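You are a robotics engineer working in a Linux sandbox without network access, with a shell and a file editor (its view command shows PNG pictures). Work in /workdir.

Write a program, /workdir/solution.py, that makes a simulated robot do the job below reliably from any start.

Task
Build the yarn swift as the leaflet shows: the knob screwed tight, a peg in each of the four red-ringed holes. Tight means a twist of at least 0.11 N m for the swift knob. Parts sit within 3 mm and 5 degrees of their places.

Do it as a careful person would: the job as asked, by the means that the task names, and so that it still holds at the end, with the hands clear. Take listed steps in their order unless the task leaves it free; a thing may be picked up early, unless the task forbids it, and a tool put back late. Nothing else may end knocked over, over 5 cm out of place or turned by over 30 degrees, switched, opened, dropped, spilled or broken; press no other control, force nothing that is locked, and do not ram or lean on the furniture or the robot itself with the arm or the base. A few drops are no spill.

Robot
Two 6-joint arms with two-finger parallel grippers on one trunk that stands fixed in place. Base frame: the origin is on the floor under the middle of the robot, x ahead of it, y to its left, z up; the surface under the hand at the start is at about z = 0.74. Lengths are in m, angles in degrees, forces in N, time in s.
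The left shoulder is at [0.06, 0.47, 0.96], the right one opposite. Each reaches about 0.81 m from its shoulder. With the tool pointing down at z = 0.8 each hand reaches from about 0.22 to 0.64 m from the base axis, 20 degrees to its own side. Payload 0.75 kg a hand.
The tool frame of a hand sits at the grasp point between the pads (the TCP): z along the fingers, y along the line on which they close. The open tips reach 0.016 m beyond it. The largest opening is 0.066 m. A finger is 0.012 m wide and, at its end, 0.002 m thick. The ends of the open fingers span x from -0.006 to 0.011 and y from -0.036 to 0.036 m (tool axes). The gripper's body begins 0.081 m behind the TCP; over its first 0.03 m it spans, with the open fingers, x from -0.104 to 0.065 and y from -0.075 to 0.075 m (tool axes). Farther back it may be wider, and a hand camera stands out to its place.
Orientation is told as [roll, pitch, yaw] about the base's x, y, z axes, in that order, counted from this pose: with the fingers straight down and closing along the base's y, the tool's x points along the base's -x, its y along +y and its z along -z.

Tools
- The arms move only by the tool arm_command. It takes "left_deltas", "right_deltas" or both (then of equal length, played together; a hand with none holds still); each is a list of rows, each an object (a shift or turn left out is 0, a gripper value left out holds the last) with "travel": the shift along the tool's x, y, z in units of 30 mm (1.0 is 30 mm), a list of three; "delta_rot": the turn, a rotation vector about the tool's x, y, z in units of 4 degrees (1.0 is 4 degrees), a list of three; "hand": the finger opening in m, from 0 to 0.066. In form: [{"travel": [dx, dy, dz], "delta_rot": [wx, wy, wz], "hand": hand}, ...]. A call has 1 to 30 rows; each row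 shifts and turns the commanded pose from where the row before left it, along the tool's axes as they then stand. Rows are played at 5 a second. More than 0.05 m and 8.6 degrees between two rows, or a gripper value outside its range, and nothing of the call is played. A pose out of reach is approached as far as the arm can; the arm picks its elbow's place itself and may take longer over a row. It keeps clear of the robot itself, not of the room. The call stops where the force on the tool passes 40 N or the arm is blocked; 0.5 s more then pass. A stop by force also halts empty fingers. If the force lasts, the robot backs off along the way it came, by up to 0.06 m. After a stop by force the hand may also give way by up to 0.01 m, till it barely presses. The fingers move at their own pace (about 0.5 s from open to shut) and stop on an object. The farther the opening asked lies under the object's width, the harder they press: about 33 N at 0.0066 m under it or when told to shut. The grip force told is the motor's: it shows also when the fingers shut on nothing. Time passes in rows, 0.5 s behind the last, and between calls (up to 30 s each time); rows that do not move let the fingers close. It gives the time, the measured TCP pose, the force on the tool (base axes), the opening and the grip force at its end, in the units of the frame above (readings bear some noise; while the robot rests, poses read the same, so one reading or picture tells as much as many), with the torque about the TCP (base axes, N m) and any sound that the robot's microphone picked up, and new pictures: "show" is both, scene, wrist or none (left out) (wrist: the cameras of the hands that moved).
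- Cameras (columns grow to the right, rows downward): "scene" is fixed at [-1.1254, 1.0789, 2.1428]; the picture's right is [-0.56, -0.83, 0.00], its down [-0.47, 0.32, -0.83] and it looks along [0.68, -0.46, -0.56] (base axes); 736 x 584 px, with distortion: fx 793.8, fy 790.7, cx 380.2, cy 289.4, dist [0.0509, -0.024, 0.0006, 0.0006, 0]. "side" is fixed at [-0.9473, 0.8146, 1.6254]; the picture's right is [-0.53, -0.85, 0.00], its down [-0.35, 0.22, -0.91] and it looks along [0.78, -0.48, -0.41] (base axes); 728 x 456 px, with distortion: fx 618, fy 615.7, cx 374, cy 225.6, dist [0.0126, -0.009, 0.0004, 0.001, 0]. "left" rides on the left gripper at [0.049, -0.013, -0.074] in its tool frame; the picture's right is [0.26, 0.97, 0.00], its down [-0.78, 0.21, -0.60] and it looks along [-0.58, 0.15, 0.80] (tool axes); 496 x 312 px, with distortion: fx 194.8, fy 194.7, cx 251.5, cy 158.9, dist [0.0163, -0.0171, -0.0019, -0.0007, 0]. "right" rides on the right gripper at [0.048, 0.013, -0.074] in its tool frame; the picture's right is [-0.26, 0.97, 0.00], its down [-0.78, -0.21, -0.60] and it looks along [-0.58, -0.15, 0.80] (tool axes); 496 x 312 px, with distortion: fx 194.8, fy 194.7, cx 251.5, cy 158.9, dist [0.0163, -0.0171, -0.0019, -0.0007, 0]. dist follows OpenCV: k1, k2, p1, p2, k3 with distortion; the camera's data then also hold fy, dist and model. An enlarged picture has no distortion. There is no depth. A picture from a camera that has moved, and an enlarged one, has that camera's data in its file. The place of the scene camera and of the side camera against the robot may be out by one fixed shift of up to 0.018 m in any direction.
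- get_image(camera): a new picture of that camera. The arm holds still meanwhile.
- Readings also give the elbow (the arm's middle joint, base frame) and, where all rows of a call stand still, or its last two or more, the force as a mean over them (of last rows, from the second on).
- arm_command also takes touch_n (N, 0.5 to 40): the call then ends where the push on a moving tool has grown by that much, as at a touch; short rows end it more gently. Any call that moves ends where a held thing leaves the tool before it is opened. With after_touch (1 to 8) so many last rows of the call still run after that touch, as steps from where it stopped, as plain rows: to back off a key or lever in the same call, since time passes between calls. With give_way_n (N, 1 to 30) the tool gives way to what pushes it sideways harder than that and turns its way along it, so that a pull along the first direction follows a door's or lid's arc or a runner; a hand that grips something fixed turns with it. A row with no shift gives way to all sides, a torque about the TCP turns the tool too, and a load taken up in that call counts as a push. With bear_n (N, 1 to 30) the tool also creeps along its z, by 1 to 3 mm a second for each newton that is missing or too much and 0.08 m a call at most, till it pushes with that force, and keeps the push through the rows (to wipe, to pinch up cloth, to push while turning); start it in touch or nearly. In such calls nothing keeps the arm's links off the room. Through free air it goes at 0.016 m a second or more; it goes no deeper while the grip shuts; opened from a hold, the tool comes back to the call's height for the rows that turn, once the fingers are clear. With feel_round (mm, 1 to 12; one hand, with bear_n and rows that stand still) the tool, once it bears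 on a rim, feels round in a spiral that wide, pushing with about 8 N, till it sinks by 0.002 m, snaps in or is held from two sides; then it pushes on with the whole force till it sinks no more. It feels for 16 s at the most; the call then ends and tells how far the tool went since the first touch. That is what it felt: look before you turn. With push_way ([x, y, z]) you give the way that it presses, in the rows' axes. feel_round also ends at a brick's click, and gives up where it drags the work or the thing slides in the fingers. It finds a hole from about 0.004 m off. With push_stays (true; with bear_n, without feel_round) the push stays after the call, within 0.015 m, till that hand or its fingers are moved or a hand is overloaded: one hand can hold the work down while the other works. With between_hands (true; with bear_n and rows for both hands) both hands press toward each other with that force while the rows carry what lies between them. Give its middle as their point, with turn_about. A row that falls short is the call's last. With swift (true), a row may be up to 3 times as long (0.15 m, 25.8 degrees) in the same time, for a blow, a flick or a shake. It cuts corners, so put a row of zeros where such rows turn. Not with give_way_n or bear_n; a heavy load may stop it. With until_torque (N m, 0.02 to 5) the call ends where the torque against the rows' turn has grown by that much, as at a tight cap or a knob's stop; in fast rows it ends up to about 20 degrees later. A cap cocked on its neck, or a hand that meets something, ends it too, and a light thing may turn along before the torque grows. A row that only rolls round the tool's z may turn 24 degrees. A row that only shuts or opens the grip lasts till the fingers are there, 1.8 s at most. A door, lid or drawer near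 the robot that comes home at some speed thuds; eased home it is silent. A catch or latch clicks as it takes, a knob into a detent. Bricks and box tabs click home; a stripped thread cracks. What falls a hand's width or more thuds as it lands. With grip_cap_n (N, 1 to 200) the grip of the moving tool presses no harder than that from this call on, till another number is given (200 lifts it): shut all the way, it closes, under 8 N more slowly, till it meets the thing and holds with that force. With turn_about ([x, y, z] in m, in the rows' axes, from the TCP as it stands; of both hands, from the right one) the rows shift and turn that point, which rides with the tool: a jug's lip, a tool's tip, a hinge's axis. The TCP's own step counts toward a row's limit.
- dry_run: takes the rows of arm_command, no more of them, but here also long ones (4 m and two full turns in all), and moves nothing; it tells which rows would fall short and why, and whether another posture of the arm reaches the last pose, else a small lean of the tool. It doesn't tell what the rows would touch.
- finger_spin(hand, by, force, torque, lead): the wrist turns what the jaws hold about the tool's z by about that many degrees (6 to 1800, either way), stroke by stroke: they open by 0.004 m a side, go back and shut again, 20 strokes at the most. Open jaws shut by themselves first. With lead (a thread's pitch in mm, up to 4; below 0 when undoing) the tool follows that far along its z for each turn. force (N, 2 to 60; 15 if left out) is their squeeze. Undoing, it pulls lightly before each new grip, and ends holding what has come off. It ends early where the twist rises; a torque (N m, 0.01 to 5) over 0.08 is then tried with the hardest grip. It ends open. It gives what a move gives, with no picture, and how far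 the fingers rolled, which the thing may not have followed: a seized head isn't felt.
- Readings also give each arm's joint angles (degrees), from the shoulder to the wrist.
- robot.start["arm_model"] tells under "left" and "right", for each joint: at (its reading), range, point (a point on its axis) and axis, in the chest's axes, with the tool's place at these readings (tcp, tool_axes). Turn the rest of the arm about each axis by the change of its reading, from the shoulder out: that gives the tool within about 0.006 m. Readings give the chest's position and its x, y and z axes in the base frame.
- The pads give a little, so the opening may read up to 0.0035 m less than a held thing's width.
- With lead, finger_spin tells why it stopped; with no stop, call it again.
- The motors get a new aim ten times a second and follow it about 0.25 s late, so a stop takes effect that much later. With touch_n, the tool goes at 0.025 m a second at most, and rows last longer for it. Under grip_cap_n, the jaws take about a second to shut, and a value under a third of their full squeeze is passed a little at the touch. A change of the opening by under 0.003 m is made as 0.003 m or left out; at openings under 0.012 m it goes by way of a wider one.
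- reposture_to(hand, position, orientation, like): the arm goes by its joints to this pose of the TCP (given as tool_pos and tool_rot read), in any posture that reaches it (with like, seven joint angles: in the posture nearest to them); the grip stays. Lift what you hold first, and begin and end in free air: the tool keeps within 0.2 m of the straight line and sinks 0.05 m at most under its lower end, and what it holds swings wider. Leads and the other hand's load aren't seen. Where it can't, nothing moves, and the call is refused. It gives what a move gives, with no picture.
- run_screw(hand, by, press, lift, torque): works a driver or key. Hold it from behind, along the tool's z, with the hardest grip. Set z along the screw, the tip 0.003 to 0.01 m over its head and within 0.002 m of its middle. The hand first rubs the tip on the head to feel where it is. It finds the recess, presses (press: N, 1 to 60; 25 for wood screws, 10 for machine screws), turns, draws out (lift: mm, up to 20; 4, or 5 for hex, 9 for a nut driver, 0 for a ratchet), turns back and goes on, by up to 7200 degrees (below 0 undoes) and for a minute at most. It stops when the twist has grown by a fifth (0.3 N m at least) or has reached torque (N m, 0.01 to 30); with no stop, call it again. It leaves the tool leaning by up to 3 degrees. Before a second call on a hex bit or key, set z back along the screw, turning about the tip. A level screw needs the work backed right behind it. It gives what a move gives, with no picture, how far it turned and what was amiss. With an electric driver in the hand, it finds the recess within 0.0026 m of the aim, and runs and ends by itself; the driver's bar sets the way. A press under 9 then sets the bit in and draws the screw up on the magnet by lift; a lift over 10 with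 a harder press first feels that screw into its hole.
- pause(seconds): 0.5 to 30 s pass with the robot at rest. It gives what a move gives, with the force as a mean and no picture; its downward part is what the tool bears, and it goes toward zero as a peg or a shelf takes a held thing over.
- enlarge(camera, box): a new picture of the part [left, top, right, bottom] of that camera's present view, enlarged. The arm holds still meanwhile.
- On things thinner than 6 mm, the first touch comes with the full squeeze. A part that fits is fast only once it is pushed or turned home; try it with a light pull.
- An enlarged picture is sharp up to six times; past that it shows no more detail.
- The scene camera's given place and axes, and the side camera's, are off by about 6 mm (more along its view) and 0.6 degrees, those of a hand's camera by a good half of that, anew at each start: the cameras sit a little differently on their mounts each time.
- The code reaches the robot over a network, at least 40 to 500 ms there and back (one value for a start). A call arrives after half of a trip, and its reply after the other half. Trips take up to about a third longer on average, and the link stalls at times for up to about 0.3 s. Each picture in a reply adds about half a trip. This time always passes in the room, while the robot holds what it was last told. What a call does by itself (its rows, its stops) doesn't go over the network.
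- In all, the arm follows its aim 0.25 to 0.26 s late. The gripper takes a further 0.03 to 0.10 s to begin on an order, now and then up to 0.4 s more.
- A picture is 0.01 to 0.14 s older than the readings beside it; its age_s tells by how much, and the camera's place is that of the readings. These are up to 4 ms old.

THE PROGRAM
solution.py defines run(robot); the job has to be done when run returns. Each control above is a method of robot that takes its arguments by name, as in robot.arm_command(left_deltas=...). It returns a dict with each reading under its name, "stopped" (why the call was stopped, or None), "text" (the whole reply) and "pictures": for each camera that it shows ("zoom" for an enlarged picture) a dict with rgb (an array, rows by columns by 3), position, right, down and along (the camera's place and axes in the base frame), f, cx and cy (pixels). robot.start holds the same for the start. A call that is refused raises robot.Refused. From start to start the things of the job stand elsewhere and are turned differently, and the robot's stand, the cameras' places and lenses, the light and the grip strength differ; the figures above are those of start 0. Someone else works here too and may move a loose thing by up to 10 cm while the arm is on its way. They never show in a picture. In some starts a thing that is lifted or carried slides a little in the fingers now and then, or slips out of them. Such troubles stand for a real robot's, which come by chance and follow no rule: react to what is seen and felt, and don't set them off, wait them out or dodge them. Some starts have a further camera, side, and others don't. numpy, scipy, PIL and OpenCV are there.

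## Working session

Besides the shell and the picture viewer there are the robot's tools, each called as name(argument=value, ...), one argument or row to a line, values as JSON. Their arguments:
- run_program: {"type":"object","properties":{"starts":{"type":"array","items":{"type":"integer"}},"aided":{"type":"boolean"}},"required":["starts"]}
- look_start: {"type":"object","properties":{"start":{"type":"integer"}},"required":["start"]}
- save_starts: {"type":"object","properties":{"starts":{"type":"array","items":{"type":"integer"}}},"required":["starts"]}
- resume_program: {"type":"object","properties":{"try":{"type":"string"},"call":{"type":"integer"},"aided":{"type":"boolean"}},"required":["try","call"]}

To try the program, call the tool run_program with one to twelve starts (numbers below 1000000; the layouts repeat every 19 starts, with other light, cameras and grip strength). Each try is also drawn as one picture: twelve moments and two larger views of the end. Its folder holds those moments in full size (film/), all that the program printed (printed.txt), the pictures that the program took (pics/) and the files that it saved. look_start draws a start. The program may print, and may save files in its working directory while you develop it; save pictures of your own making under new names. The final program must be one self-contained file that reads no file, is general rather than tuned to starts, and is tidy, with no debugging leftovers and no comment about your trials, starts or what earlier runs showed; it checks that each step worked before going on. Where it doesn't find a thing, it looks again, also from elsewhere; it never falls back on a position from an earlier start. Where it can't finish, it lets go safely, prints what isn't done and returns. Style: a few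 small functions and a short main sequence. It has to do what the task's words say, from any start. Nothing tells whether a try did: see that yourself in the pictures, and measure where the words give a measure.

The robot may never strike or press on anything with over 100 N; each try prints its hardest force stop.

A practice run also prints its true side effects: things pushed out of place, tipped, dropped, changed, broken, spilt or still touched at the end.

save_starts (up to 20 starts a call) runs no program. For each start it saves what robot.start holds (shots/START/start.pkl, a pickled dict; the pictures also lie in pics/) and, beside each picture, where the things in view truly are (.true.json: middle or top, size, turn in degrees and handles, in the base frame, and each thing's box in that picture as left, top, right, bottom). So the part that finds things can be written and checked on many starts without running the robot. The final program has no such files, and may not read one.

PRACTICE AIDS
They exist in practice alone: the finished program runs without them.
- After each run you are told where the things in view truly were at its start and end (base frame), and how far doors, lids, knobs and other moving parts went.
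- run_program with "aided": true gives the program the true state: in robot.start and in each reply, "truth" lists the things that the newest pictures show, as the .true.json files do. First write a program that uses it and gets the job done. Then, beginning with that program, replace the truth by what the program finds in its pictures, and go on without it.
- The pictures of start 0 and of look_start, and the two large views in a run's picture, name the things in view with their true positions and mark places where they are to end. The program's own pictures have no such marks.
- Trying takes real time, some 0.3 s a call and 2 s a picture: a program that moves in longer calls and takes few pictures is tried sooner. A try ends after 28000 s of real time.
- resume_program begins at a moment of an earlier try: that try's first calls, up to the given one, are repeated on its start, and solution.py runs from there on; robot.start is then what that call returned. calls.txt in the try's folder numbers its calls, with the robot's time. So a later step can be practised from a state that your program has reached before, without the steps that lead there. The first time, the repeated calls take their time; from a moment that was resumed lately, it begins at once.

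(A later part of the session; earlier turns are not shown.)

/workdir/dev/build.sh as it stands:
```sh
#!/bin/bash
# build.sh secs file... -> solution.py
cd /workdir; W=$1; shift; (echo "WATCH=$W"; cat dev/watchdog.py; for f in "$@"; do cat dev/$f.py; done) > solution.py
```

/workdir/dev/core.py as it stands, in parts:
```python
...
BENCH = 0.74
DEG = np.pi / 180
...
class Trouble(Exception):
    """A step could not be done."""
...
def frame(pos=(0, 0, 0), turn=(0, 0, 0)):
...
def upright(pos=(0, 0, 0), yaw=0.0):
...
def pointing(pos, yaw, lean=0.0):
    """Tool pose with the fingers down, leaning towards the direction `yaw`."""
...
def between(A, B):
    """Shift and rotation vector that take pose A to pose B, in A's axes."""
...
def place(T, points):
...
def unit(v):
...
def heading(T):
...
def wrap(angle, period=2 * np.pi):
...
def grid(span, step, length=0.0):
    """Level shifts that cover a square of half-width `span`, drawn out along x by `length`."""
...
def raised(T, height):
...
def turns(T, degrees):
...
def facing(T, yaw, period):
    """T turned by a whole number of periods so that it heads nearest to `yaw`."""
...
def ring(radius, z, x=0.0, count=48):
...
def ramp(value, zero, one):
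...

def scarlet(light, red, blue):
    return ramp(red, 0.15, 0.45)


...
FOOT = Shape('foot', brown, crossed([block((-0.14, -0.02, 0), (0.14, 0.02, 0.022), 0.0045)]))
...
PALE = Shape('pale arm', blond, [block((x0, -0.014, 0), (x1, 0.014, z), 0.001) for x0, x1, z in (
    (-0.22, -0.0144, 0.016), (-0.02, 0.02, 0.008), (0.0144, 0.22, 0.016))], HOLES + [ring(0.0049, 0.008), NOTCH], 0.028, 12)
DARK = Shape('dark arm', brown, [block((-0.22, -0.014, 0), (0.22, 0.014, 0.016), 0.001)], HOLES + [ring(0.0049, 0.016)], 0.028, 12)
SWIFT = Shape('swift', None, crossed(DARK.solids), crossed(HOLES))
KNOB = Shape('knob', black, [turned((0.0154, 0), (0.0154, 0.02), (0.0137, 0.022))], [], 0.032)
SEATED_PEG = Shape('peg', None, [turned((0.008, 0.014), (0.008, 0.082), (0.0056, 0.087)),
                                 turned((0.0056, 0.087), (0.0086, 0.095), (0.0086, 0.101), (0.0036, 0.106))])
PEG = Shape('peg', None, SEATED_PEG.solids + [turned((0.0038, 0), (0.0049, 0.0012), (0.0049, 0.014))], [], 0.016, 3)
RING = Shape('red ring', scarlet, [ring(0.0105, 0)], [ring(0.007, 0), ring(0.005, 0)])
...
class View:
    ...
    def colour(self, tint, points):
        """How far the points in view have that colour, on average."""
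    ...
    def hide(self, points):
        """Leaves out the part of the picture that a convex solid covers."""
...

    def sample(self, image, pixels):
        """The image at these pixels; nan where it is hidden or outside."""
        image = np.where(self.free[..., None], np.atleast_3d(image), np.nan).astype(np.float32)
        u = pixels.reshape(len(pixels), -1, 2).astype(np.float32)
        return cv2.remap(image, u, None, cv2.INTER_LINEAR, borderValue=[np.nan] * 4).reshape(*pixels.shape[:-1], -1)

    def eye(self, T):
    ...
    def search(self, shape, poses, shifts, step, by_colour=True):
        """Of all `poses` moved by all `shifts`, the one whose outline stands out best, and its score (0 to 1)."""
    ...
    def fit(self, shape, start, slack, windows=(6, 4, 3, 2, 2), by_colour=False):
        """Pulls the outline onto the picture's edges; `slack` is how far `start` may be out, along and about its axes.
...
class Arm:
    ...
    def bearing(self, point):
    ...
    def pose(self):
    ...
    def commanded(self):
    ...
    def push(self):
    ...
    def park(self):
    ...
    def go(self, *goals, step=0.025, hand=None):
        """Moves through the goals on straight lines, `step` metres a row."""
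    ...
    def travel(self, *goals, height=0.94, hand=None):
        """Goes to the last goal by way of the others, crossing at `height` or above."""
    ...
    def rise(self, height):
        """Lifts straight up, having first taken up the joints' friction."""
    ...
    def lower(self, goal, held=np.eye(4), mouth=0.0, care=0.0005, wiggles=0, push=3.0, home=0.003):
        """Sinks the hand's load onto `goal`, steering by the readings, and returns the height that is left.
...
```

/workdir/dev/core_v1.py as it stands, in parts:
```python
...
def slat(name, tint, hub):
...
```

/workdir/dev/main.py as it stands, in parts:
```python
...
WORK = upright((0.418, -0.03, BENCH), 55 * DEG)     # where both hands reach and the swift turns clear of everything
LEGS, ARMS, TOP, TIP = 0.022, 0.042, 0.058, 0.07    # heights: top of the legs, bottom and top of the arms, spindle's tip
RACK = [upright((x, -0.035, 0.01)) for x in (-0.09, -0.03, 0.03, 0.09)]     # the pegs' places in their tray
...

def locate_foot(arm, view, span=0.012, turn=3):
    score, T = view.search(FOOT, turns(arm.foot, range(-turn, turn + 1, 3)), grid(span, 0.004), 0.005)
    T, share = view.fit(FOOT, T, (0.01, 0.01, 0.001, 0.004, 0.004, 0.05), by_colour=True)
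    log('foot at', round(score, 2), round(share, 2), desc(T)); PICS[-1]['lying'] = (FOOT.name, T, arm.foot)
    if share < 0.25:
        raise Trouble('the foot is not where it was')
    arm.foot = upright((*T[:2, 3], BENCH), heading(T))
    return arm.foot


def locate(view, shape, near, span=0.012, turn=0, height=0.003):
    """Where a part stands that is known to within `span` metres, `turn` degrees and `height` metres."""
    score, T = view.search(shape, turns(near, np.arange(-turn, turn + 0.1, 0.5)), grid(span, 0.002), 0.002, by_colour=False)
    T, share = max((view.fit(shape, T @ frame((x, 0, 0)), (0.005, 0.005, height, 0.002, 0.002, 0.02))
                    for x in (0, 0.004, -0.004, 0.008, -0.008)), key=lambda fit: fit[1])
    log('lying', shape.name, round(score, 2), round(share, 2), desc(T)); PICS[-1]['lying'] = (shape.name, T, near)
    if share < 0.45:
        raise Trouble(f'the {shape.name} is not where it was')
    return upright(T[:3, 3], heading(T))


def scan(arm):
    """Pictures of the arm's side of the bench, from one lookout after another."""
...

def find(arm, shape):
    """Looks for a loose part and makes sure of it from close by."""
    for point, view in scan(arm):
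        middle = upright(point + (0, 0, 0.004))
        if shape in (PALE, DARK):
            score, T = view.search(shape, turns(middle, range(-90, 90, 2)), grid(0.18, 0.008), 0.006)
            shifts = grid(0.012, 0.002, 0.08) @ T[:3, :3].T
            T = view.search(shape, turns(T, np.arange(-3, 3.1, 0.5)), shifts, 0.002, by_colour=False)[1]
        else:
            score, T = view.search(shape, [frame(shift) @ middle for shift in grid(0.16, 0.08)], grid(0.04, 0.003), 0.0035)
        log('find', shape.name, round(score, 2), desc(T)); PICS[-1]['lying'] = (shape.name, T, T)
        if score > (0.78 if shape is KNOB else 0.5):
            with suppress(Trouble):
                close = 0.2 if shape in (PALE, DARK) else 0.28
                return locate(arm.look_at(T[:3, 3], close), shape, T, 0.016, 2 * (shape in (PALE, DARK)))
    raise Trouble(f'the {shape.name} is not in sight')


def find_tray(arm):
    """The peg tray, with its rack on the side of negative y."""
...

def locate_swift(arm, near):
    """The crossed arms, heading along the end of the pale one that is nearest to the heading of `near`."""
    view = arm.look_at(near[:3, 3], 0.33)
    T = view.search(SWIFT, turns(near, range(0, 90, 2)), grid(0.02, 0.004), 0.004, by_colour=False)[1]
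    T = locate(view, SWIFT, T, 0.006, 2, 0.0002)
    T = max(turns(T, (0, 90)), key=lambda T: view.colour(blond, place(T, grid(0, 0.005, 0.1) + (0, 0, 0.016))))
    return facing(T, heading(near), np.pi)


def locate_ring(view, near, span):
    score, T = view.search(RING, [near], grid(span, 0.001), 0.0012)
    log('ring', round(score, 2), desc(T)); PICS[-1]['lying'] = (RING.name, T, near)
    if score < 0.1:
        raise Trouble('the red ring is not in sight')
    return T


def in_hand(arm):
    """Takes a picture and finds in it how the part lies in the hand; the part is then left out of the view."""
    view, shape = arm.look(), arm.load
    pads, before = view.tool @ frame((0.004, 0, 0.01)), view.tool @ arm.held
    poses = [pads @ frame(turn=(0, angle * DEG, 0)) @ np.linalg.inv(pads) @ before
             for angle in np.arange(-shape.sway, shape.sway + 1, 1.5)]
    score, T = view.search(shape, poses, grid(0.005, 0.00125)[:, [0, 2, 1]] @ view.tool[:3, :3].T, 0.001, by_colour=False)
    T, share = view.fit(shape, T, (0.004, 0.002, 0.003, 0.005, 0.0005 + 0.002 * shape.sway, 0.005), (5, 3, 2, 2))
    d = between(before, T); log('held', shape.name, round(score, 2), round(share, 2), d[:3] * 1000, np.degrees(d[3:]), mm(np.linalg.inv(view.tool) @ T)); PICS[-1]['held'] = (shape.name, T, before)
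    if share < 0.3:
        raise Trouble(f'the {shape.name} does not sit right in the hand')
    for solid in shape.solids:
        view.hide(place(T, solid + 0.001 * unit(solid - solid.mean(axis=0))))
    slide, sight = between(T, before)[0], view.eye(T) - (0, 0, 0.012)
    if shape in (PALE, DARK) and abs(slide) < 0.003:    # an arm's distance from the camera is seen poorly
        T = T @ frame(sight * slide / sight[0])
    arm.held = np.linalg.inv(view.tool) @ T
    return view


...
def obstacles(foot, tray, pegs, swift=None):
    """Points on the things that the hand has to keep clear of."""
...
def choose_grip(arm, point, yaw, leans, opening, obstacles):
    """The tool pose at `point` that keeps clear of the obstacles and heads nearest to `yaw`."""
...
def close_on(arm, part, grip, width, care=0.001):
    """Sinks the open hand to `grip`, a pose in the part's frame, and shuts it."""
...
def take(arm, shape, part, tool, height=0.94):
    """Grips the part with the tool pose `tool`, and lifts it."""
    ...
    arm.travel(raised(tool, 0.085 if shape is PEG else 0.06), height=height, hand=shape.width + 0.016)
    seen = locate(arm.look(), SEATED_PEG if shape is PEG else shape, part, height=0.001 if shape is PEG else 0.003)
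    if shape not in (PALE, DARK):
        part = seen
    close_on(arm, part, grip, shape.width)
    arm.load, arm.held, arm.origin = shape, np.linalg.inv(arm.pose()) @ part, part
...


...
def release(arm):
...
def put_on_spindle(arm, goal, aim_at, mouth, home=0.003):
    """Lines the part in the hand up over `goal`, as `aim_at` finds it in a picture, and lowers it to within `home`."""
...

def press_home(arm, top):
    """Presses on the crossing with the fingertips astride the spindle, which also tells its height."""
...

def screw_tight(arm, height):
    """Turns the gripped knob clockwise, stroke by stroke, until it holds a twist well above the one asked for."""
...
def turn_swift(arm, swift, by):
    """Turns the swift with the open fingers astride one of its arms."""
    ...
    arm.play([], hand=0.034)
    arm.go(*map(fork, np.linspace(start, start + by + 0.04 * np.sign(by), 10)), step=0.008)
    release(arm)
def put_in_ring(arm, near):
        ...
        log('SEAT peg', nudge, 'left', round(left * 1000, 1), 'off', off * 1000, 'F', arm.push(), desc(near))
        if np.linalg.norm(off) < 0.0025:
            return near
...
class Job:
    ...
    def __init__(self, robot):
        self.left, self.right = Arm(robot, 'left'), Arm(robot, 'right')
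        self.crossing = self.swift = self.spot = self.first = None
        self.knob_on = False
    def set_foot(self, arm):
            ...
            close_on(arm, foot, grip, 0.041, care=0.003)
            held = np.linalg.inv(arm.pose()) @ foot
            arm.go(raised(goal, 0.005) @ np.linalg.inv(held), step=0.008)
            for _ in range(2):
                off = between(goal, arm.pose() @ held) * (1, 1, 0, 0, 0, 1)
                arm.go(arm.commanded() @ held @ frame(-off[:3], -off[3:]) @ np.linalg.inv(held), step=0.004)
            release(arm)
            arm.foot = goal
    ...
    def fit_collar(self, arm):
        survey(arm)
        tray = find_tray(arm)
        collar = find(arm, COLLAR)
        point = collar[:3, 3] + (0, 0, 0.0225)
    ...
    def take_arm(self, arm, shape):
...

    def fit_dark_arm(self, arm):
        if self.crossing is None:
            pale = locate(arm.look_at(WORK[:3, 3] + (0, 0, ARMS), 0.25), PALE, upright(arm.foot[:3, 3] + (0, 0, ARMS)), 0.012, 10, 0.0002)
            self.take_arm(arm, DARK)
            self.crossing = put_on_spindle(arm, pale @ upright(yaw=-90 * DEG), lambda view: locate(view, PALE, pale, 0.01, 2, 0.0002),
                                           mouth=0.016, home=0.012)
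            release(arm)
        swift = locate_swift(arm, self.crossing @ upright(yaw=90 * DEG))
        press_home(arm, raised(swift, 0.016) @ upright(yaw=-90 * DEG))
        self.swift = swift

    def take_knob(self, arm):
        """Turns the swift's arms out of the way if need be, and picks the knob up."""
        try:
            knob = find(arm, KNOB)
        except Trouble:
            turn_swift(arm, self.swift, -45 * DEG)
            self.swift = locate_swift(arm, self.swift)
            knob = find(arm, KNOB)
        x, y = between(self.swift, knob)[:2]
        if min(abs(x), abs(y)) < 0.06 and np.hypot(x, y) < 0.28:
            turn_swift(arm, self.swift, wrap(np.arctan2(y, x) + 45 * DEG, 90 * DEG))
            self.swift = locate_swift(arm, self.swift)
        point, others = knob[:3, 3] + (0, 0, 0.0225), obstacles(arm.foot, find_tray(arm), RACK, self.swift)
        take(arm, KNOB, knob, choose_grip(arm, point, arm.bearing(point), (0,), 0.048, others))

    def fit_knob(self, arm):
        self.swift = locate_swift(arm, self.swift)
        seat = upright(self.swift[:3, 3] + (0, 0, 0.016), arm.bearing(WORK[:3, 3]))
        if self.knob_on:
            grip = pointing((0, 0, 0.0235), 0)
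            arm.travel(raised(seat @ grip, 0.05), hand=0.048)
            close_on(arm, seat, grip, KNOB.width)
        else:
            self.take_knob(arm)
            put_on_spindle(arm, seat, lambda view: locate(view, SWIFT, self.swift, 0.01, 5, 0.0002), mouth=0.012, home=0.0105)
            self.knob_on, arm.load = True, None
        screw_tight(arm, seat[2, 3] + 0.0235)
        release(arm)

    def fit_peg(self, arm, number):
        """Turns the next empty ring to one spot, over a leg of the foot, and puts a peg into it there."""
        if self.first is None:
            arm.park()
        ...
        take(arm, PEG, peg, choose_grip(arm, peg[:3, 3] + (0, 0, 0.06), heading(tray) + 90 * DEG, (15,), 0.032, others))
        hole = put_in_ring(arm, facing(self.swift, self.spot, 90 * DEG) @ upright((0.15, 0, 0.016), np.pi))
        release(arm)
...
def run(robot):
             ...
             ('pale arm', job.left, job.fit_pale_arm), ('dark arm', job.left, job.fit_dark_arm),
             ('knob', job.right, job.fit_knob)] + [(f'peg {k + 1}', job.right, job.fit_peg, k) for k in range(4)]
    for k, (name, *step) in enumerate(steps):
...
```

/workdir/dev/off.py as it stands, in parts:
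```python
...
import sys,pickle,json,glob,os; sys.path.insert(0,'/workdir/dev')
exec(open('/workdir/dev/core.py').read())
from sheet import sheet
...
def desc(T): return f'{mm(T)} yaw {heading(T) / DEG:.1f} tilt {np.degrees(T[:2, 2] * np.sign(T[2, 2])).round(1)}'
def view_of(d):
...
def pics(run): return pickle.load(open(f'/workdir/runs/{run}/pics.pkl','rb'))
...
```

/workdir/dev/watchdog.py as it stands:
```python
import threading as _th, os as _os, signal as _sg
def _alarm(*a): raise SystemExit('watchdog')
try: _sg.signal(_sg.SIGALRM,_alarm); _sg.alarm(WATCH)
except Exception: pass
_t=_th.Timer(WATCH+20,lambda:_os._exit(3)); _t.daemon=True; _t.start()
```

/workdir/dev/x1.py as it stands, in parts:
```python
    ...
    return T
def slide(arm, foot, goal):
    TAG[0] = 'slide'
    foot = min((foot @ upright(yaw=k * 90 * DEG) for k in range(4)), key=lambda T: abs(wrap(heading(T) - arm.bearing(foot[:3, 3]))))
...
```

```bash
cd /workdir; cp dev/main.py dev/main_v3.py; cp dev/core.py dev/core_v3.py; python3 - <<'EOF'
m=open('dev/main.py').read()
def rep(a,b,n=1):
    global m
    assert m.count(a)>=1,a
    m=m.replace(a,b)
rep("""    if share < 0.45:
        raise Trouble(f'the {shape.name} is not where it was')""","""    if share < (0.3 if shape is SWIFT else 0.5):
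        raise Trouble(f'the {shape.name} is not where it was')""")
rep("""    T, share = max((view.fit(shape, T @ frame((x, 0, 0)), (0.005, 0.005, height, 0.002, 0.002, 0.02))
""","""    tilt = 0.02 if shape is SWIFT else 0.002
    T, share = max((view.fit(shape, T @ frame((x, 0, 0)), (0.005, 0.005, height, tilt, tilt, 0.02))
""")
rep('''def find(arm, shape):
    """Looks for a loose part and makes sure of it from close by."""
    for point, view in scan(arm):
        middle = upright(point + (0, 0, 0.004))
''','''def find(arm, shape, swift=None):
    """Looks for a loose part, anywhere but on the swift, and makes sure of it from close by."""
    for point, view in scan(arm):
        if swift is not None:
            view.hide_part(SWIFT, swift, 0.008)
        middle = upright(point + (0, 0, 0.004))
''')
rep('''    view = arm.look_at(near[:3, 3], 0.33)
    T = view.search(SWIFT''','''    view = arm.look_at(near[:3, 3], 0.33)
    T = view.search(SWIFT''')
rep('''def locate_ring(''','''def locate_legs(arm, swift):
    """The heading of the foot under the swift, or None where the arms cover its legs."""
    view = arm.look()
    view.hide_part(SWIFT, swift, 0.003)
    poses = turns(upright((*swift[:2, 3], BENCH), heading(swift)), range(0, 90, 2))
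    score, T = view.search(FOOT, poses, grid(0.004, 0.004), 0.005)
    T, share = view.fit(FOOT, T, (0.003, 0.003, 0.001, 0.004, 0.004, 0.05), by_colour=True)
    log('legs', round(score, 2), round(share, 2), desc(T)); PICS[-1]['lying'] = (FOOT.name, T, T)
    return heading(T) if share > 0.4 and abs(wrap(heading(T) - heading(swift), 90 * DEG)) > 12 * DEG else None


def locate_ring(''')
rep('''    T, share = view.fit(shape, T, (0.004, 0.002, 0.003, 0.005, 0.0005 + 0.002 * shape.sway, 0.005), (5, 3, 2, 2))
''','''    slack = (0.004, 0.002, 0.003, 0.005, 0.0005 + 0.002 * shape.sway, 0.005)
    T, share = max((view.fit(shape, start, slack, (5, 3, 2, 2)) for start in (before, T)), key=lambda fit: fit[1])
''')
rep('''    for solid in shape.solids:
        view.hide(place(T, solid + 0.001 * unit(solid - solid.mean(axis=0))))
    slide, sight = between(T, before)[0], view.eye(T) - (0, 0, 0.012)
    if shape in (PALE, DARK) and abs(slide) < 0.003:    # an arm's distance from the camera is seen poorly
        T = T @ frame(sight * slide / sight[0])
''','''    view.hide_part(shape, T, 0.0005)
''')
rep('''    seen = locate(arm.look(), SEATED_PEG if shape is PEG else shape, part, height=0.001 if shape is PEG else 0.003)
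    if shape not in (PALE, DARK):
        part = seen
''','''    part = locate(arm.look(), SEATED_PEG if shape is PEG else shape, part, height=0.001 if shape is PEG else 0.002)
''')
a=m.index('def press_home('); b=m.index('def screw_tight(')
m=m[:a]+'''def press_on(arm, slat, home):
    """Presses one arm of the swift down and level with a fingertip on either side of the spindle.

    It is wiggled until it is less than `home` too high; returns how much that is in the end."""
    below = facing(slat @ upright((0, 0, 0.012), 90 * DEG), arm.bearing(slat[:3, 3]), np.pi)
    tips = pointing((0.004, 0, 0.0165), 0)
    arm.travel(raised(below @ tips, 0.04), height=0.85, hand=0.05)
    left = arm.lower(below, np.linalg.inv(tips), mouth=0.02, care=0.001, wiggles=6, home=home + 0.004) - 0.004
    log('PRESS', round(left * 1000, 1), arm.push())
    arm.rise(0.03)
    return left


def slide(arm, part, goal):
    """Slides the gripped thing over the bench, from the pose `part` to `goal`."""
    held = np.linalg.inv(arm.pose()) @ part
    arm.go(raised(goal, 0.005) @ np.linalg.inv(held), step=0.008)
    for _ in range(2):
        off = between(goal, arm.pose() @ held) * (1, 1, 0, 0, 0, 1)
        arm.go(arm.commanded() @ held @ frame(-off[:3], -off[3:]) @ np.linalg.inv(held), step=0.004)


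'''+m[b:]
rep('''            held = np.linalg.inv(arm.pose()) @ foot
            arm.go(raised(goal, 0.005) @ np.linalg.inv(held), step=0.008)
            for _ in range(2):
                off = between(goal, arm.pose() @ held) * (1, 1, 0, 0, 0, 1)
                arm.go(arm.commanded() @ held @ frame(-off[:3], -off[3:]) @ np.linalg.inv(held), step=0.004)
''','''            slide(arm, foot, goal)
''')
rep("0.04 * np.sign(by)","0.07 * np.sign(by)")
rep("if np.linalg.norm(off) < 0.0025:","if np.linalg.norm(off) < 0.0045:")
a=m.index('    def fit_dark_arm('); b=m.index('    def fit_peg(')
m=m[:a]+'''    def fit_dark_arm(self, arm):
        near = upright(arm.foot[:3, 3] + (0, 0, ARMS))
        pale = locate(arm.look_at(near[:3, 3], 0.25), PALE, near, 0.016, 10, 0.0002)
        arm.foot[:2, 3] = pale[:2, 3]
        self.take_arm(arm, DARK)
        dark = put_on_spindle(arm, pale @ upright(yaw=-90 * DEG), lambda view: locate(view, PALE, pale, 0.01, 2, 0.0002),
                              mouth=0.016, home=0.0125)
        release(arm)
        self.swift = dark @ upright(yaw=90 * DEG)

    def join_arms(self, arm):
        """Presses the dark arm down until it is flush with the pale one."""
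        self.swift = locate_swift(arm, self.swift)
        level = press_on(arm, self.swift, 0.004)
        if level > 0.004 or press_on(arm, self.swift @ upright(yaw=90 * DEG), level + 0.0015) > level + 0.002:
            raise Trouble('the arms do not sit in each other')

    def turn(self, arm, by):
        turn_swift(arm, self.swift, by)
        self.swift = locate_swift(arm, self.swift @ upright(yaw=by / 2))

    def take_knob(self, arm):
        """Turns the swift's arms out of the way if need be, and picks the knob up."""
        try:
            knob = find(arm, KNOB, self.swift)
        except Trouble:
            self.turn(arm, -45 * DEG)
            knob = find(arm, KNOB, self.swift)
        x, y = between(self.swift, knob)[:2]
        if min(abs(x), abs(y)) < 0.06 and np.hypot(x, y) < 0.28:
            self.turn(arm, wrap(np.arctan2(y, x) + 45 * DEG, 90 * DEG))
        point, others = knob[:3, 3] + (0, 0, 0.0225), obstacles(arm.foot, find_tray(arm), RACK, self.swift)
        take(arm, KNOB, knob, choose_grip(arm, point, arm.bearing(point), (0,), 0.048, others))

    def fit_knob(self, arm):
        self.swift = locate_swift(arm, self.swift)
        seat = upright(self.swift[:3, 3] + (0, 0, 0.016), arm.bearing(WORK[:3, 3]))
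        if self.knob_on and arm.look().colour(coal, place(seat, ring(0.008, 0.026))) > 0.5:
            grip = pointing((0, 0, 0.0235), 0)
            arm.travel(raised(seat @ grip, 0.05), hand=0.048)
            close_on(arm, seat, grip, KNOB.width)
        else:
            self.take_knob(arm)
            put_on_spindle(arm, seat, lambda view: locate(view, SWIFT, self.swift, 0.01, 5, 0.0002), mouth=0.012, home=0.0095)
            self.knob_on, arm.load = True, None
        screw_tight(arm, seat[2, 3] + 0.0235)
        here = upright(arm.pose()[:3, 3])
        if np.linalg.norm((here - WORK)[:2, 3]) > 0.008:
            slide(arm, here, upright((*WORK[:2, 3], here[2, 3])))
        self.swift[:2, 3] = arm.pose()[:2, 3]
        release(arm)

    def choose_spot(self, arm):
        """Chooses where the pegs are put in: over the leg of the foot that is nearest to the right shoulder."""
        arm.park()
        self.swift = locate_swift(arm, self.swift)
        legs = locate_legs(arm, self.swift)
        if legs is None:
            self.turn(arm, -40 * DEG)
            raise Trouble('the legs of the foot are covered')
        self.spot = heading(facing(upright(yaw=legs), -135 * DEG, 90 * DEG))
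        self.first = heading(facing(upright(yaw=legs), heading(self.swift), 90 * DEG))

'''+m[b:]
a=m.index("        if self.first is None:"); b=m.index("        tray = find_tray(arm)\n        peg")
m=m[:a]+'''        self.swift = locate_swift(arm, self.swift)
        for _ in range(4):
            by = wrap(self.first - number * 90 * DEG - heading(self.swift)); log('by', round(by / DEG, 1))
            if abs(by) < (3 if number == 3 else 8) * DEG:
                break
            self.turn(arm, by)
        else:
            raise Trouble('the swift does not turn')
'''+m[b:]
rep("self.crossing = self.swift = self.spot","self.swift = self.spot")
rep('''             ('knob', job.right, job.fit_knob)] + [''','''             ('joint', job.right, job.join_arms), ('knob', job.right, job.fit_knob),
             ('spot', job.right, job.choose_spot)] + [''')
open('dev/main.py','w').write(m)
m=open('dev/core.py').read()
rep("[], 0.016, 3)","[], 0.016)")
rep('''    def sample(self, image''','''    def hide_part(self, shape, T, margin):
        for solid in shape.solids:
            self.hide(place(T, solid + margin * np.sign(solid - solid.mean(axis=0))))

    def sample(self, image''')
rep('''def scarlet(''','''def coal(light, red, blue):
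    return ramp(red, 0.05, -0.05) * ramp(light, -0.1, -0.4)


def scarlet(''')
open('dev/core.py','w').write(m)
EOF
cat > dev/t4.py <<'EOF'
exec(open('/workdir/dev/off.py').read())
PICS=[{}]
def log(*a): print('    ',*a)
exec(open('/workdir/dev/main.py').read())
class A:
    def __init__(s,d): s.d=d
    def look_at(s,*a): return view_of(s.d)
    look=look_at
for run in ('016_start14','016_start0','014_start14'):
    P=pics(run)
    idx={'016_start14':(55,56,64),'016_start0':[i for i,p in enumerate(P) if 'lying' in p and p['lying'][0] in('swift',) and 'held' not in p],'014_start14':(56,57,65)}[run]
    for i in idx:
        near=upright((0.41,-0.025,0.782),0); a=A(P[i]); print(run,i,P[i]['tag'])
        try:
            S=locate_swift(a,near); L=locate_legs(a,S); print('        ->',None if L is None else round(wrap(L,np.pi/2)/DEG,1),'knob',round(a.look().colour(coal,place(S,ring(0.008,0.042))),2))
        except Trouble as e: print(e)
EOF
timeout 550 python3 dev/t4.py | paste - - - - | sed 's/  */ /g; s/tilt//g' | cut -c1-220
```

```text
016_start14 55 dark arm	 lying swift 0.55 0.53 [412.8 -17.8 781.9] yaw 5.0  [-0.4 -1.5]	 legs 0.44 0.78 [413. -17.6 740.8] yaw 57.2  [ 0.1 -0. ]	 -> -32.8 knob 0.05
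016_start14 56 knob	 lying swift 0.65 0.6 [410.9 -9.6 782. ] yaw 0.4  [-0.2 -0.3]	 legs 0.37 0.57 [411.2 -9.9 740. ] yaw 55.8  [0.1 0. ]	 -> -34.2 knob 0.06
016_start14 64 peg 1	 lying swift 0.64 0.65 [406.1 -4.4 782. ] yaw 31.4  [0. 0.9]	 legs 0.33 0.6 [402.8 -6.5 739.8] yaw -38.5  [0.1 0. ]	 -> -38.5 knob 1.0
016_start0 41 dark arm	 lying swift 0.72 0.85 [421.4 -30.7 781.9] yaw 88.5  [-0. -0.2]	 legs 0.48 0.83 [421.4 -30.4 740.4] yaw 55.0  [0.1 0. ]	 -> -35.0 knob 0.06
016_start0 42 knob	 lying swift 0.61 0.74 [415.5 -32.7 782. ] yaw 0.2  [ 0.2 -0.7]	 legs 0.45 0.69 [415.7 -32.9 739.8] yaw 56.6  [0.1 0.1]	 -> -33.4 knob 0.09
016_start0 49 knob	 lying swift 0.69 0.55 [415.6 -33.8 782.1] yaw 37.4  [-1.7 2.6]	 legs 0.35 0.66 [415.5 -33. 739.5] yaw 56.7  [0.2 0. ]	 -> -33.3 knob 0.09
016_start0 50 knob	 lying swift 0.69 0.54 [415.9 -33.7 782.1] yaw 37.4  [-1.9 2.3]	 legs 0.35 0.64 [415.6 -33.1 739.6] yaw 56.6  [0.2 0. ]	 -> -33.4 knob 0.04
016_start0 58 knob	 lying swift 0.71 0.57 [415.7 -33.3 782.1] yaw 37.5  [-1.5 2.1]	 legs 0.37 0.68 [415.6 -32.6 739.5] yaw 56.7  [0.2 0. ]	 -> -33.3 knob 0.92
016_start0 61 peg 1	 lying swift 0.62 0.66 [412.6 -33.6 782. ] yaw 25.8  [-1.2 2.4]	 legs 0.24 0.49 [412.5 -33.9 740.1] yaw 34.9  [0.1 0. ]	 -> None knob 1.0
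016_start0 62 peg 1	 lying swift 0.61 0.68 [412.7 -33.8 782.1] yaw 25.8  [-1.2 2.4]	 legs 0.24 0.52 [412.8 -34. 740. ] yaw 35.0  [0. 0.]	 -> None knob 1.0
016_start0 69 peg 2	 lying swift 0.62 0.67 [412.7 -33.7 782. ] yaw 25.7  [-1.1 2.2]	 legs 0.23 0.49 [413.2 -33.3 740. ] yaw 35.1  [0. 0.]	 -> None knob 1.0
016_start0 70 peg 2	 lying swift 0.65 0.56 [412.1 -33.8 782. ] yaw 29.6  [-0.5 1.9]	 legs 0.27 0.29 [408.7 -31.8 739.9] yaw -57.1  [-0. -0.]	 -> None knob 1.0
016_start0 77 peg 3	 lying swift 0.66 0.58 [416.4 -30.7 782. ] yaw 31.2  [1.9 0. ]	 legs 0.27 0.55 [413.2 -33.2 740.3] yaw -54.7  [-0. 0.]	 -> None knob 0.96
016_start0 78 peg 3	 lying swift 0.63 0.51 [413.7 -32.8 782. ] yaw 29.5  [0.1 1.2]	 legs 0.26 0.46 [413. -33.9 740.2] yaw 35.2  [0. 0.]	 -> None knob 1.0
016_start0 87 peg 4	 lying swift 0.65 0.58 [407.8 -37.1 782. ] yaw 29.7  [ 0.1 -0.3]	 legs 0.27 0.41 [407.6 -36.8 739.9] yaw 34.8  [0. 0.]	 -> None knob 1.0
016_start0 88 peg 4	 lying swift 0.57 0.55 [408.6 -36.7 782. ] yaw 30.1  [0. 2.6]	 legs 0.28 0.48 [408. -37.6 740. ] yaw -54.6  [0. 0.]	 -> None knob 1.0
016_start0 89 peg 4	 lying swift 0.59 0.57 [408.7 -36.5 782. ] yaw 30.1  [-0.5 2.4]	 legs 0.28 0.4 [407.9 -37.4 740.1] yaw -54.6  [0. 0.]	 -> None knob 1.0
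014_start14 56 swift	 lying swift 0.58 0.71 [420.4 -22. 781.9] yaw 4.9  [ 0.1 -0.3]	 legs 0.41 0.66 [421.2 -22.3 739.9] yaw 45.2  [ 0.1 -0. ]	 -> -44.8 knob 1.0
014_start14 57 swift	 lying swift 0.85 0.63 [420.1 -21.2 781.9] yaw 4.9  [-0.3 -0.3]	 legs 0.35 0.55 [420.9 -21.7 740. ] yaw 45.3  [0.1 0. ]	 -> -44.7 knob 1.0
014_start14 65 swift	 lying swift 0.65 0.76 [420.2 -22.3 782. ] yaw 46.7  [ 1.2 -1.3]	 legs 0.24 0.56 [421.2 -21.6 740.2] yaw 135.3  [-0. 0.]	 -> None knob 1.0
```

```bash
cd /workdir; python3 - <<'EOF'
m=open('dev/main.py').read()
def rep(a,b,n=1):
    global m
    assert m.count(a)>=1,a
    m=m.replace(a,b)
a=m.index('def locate_swift('); b=m.index('def locate_ring(')
m=m[:a]+'''def locate_swift(arm, near):
    """The crossed arms, heading along the end of the pale one that is nearest to the heading of `near`."""
    view = arm.look_at(near[:3, 3], 0.33)
    T = view.search(SWIFT, turns(near, range(0, 90, 2)), grid(0.024, 0.004), 0.004, by_colour=False)[1]
    T = locate(view, SWIFT, T, 0.006, 2, 0.0002)
    T = max(turns(T, (0, 90)), key=lambda T: view.colour(blond, place(T, grid(0, 0.005, 0.1) + (0, 0, 0.016))))
    arm.foot[:2, 3] = T[:2, 3]
    T[:2, 3] = locate_foot(arm, view, 0.004, 45, T)[:2, 3]
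    return facing(T, heading(near), np.pi)


'''+m[b:]
rep('''def locate_foot(arm, view, span=0.012, turn=3):
''','''def locate_foot(arm, view, span=0.012, turn=3, swift=None):
    if swift is not None:
        view.hide_part(SWIFT, swift, 0.003)
''')
rep('''    tilt = 0.02 if shape is SWIFT else 0.002
''','')
rep("height, tilt, tilt, 0.02","height, 0.002, 0.002, 0.02")
rep("lambda view: locate(view, SWIFT, self.swift, 0.01, 5, 0.0002)","lambda view: locate_foot(arm, view, swift=self.swift)")
a=m.index('    def choose_spot('); b=m.index('    def fit_peg(')
m=m[:a]+m[b:]
rep('''        self.swift = locate_swift(arm, self.swift)
        for _ in range(4):
            by =''','''        self.swift = locate_swift(arm, self.swift)
        if self.first is None:
            self.first = heading(facing(arm.foot, heading(self.swift), 90 * DEG))
        for _ in range(4):
            by =''')
rep("facing(self.swift, self.spot, 90 * DEG)","facing(self.swift, -135 * DEG, 90 * DEG)")
rep("self.swift = self.spot = self.first","self.swift = self.first")
rep(''' ('knob', job.right, job.fit_knob),
             ('spot', job.right, job.choose_spot)] + [''',''' ('knob', job.right, job.fit_knob)]
    steps += [''')
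rep('''        x, y = between(self.swift, knob)[:2]
        if min(abs(x), abs(y)) < 0.06 and np.hypot(x, y) < 0.28:
            self.turn(arm, wrap(np.arctan2(y, x) + 45 * DEG, 90 * DEG))
''','''        x, y = between(self.swift, knob)[:2]
        if min(abs(x), abs(y)) < 0.06 and np.hypot(x, y) < 0.28:
            self.turn(arm, wrap(np.arctan2(y, x) + 45 * DEG, 90 * DEG))
''')
open('dev/main.py','w').write(m)
EOF
cat > dev/t4.py <<'EOF'
exec(open('/workdir/dev/off.py').read())
PICS=[{}]
def log(*a): print('    ',*a)
exec(open('/workdir/dev/main.py').read())
class A:
    def __init__(s,d): s.d=d
    def look_at(s,*a): return view_of(s.d)
    look=look_at
for run,i,S in (('016_start14',62,upright((0.4108,-0.0096,0.782),0.4*DEG)),('016_start0',56,upright((0.4156,-0.033,0.782),37.5*DEG)),('014_start14',51,upright((0.4204,-0.022,0.782),1*DEG))):
    P=pics(run); a=A(P[i]); a.load=KNOB; a.held=np.linalg.inv(P[i]['tool'])@P[i]['held'][2]; a.foot=upright(S[:3,3]*(1,1,0)+(0,0,BENCH),56*DEG if run[:3]=='016' else 45*DEG)
    v=in_hand(a); locate_foot(a,v,swift=S)
EOF
timeout 550 python3 dev/t4.py; grep -n "spot" dev/main.py
```

```text
     held knob 0.56 0.78 [-0.15  0.09  0.11] [ 0.02 -0.    0.  ] [ 0.3  0.1 20.8]
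     foot at 0.25 0.64 [409.5  -9.4 739.8] yaw 55.7 tilt [0.1 0. ]
     held knob 0.52 0.62 [ 0.29  0.05 -0.35] [-0.03  0.    0.  ] [-1.9  0.5 21.4]
     foot at 0.21 0.56 [416.  -33.  739.7] yaw 56.5 tilt [0.2 0. ]
     held knob 0.56 0.84 [-0.37  0.23  0.54] [-0.01  0.    0.  ] [ 0.2 -0.3 21.6]
     foot at 0.35 0.77 [421.7 -23.8 739.8] yaw 48.7 tilt [-0.1  0. ]
326:        """Slides the foot by one of its legs to the work spot."""
341:        raise Trouble('the foot does not stay at the work spot')
417:        """Turns the next empty ring to one spot, over a leg of the foot, and puts a peg into it there."""
```

```bash
cd /workdir; dev/build.sh 14000 core tools main tail; timeout 500 python3 dev/mock3.py 0 13 16 2>&1 | grep -v slow | tail
```

```text
0 ok 694 calls 19.8 s
13 ok 692 calls 19.6 s
16 ok 691 calls 18.6 s
```

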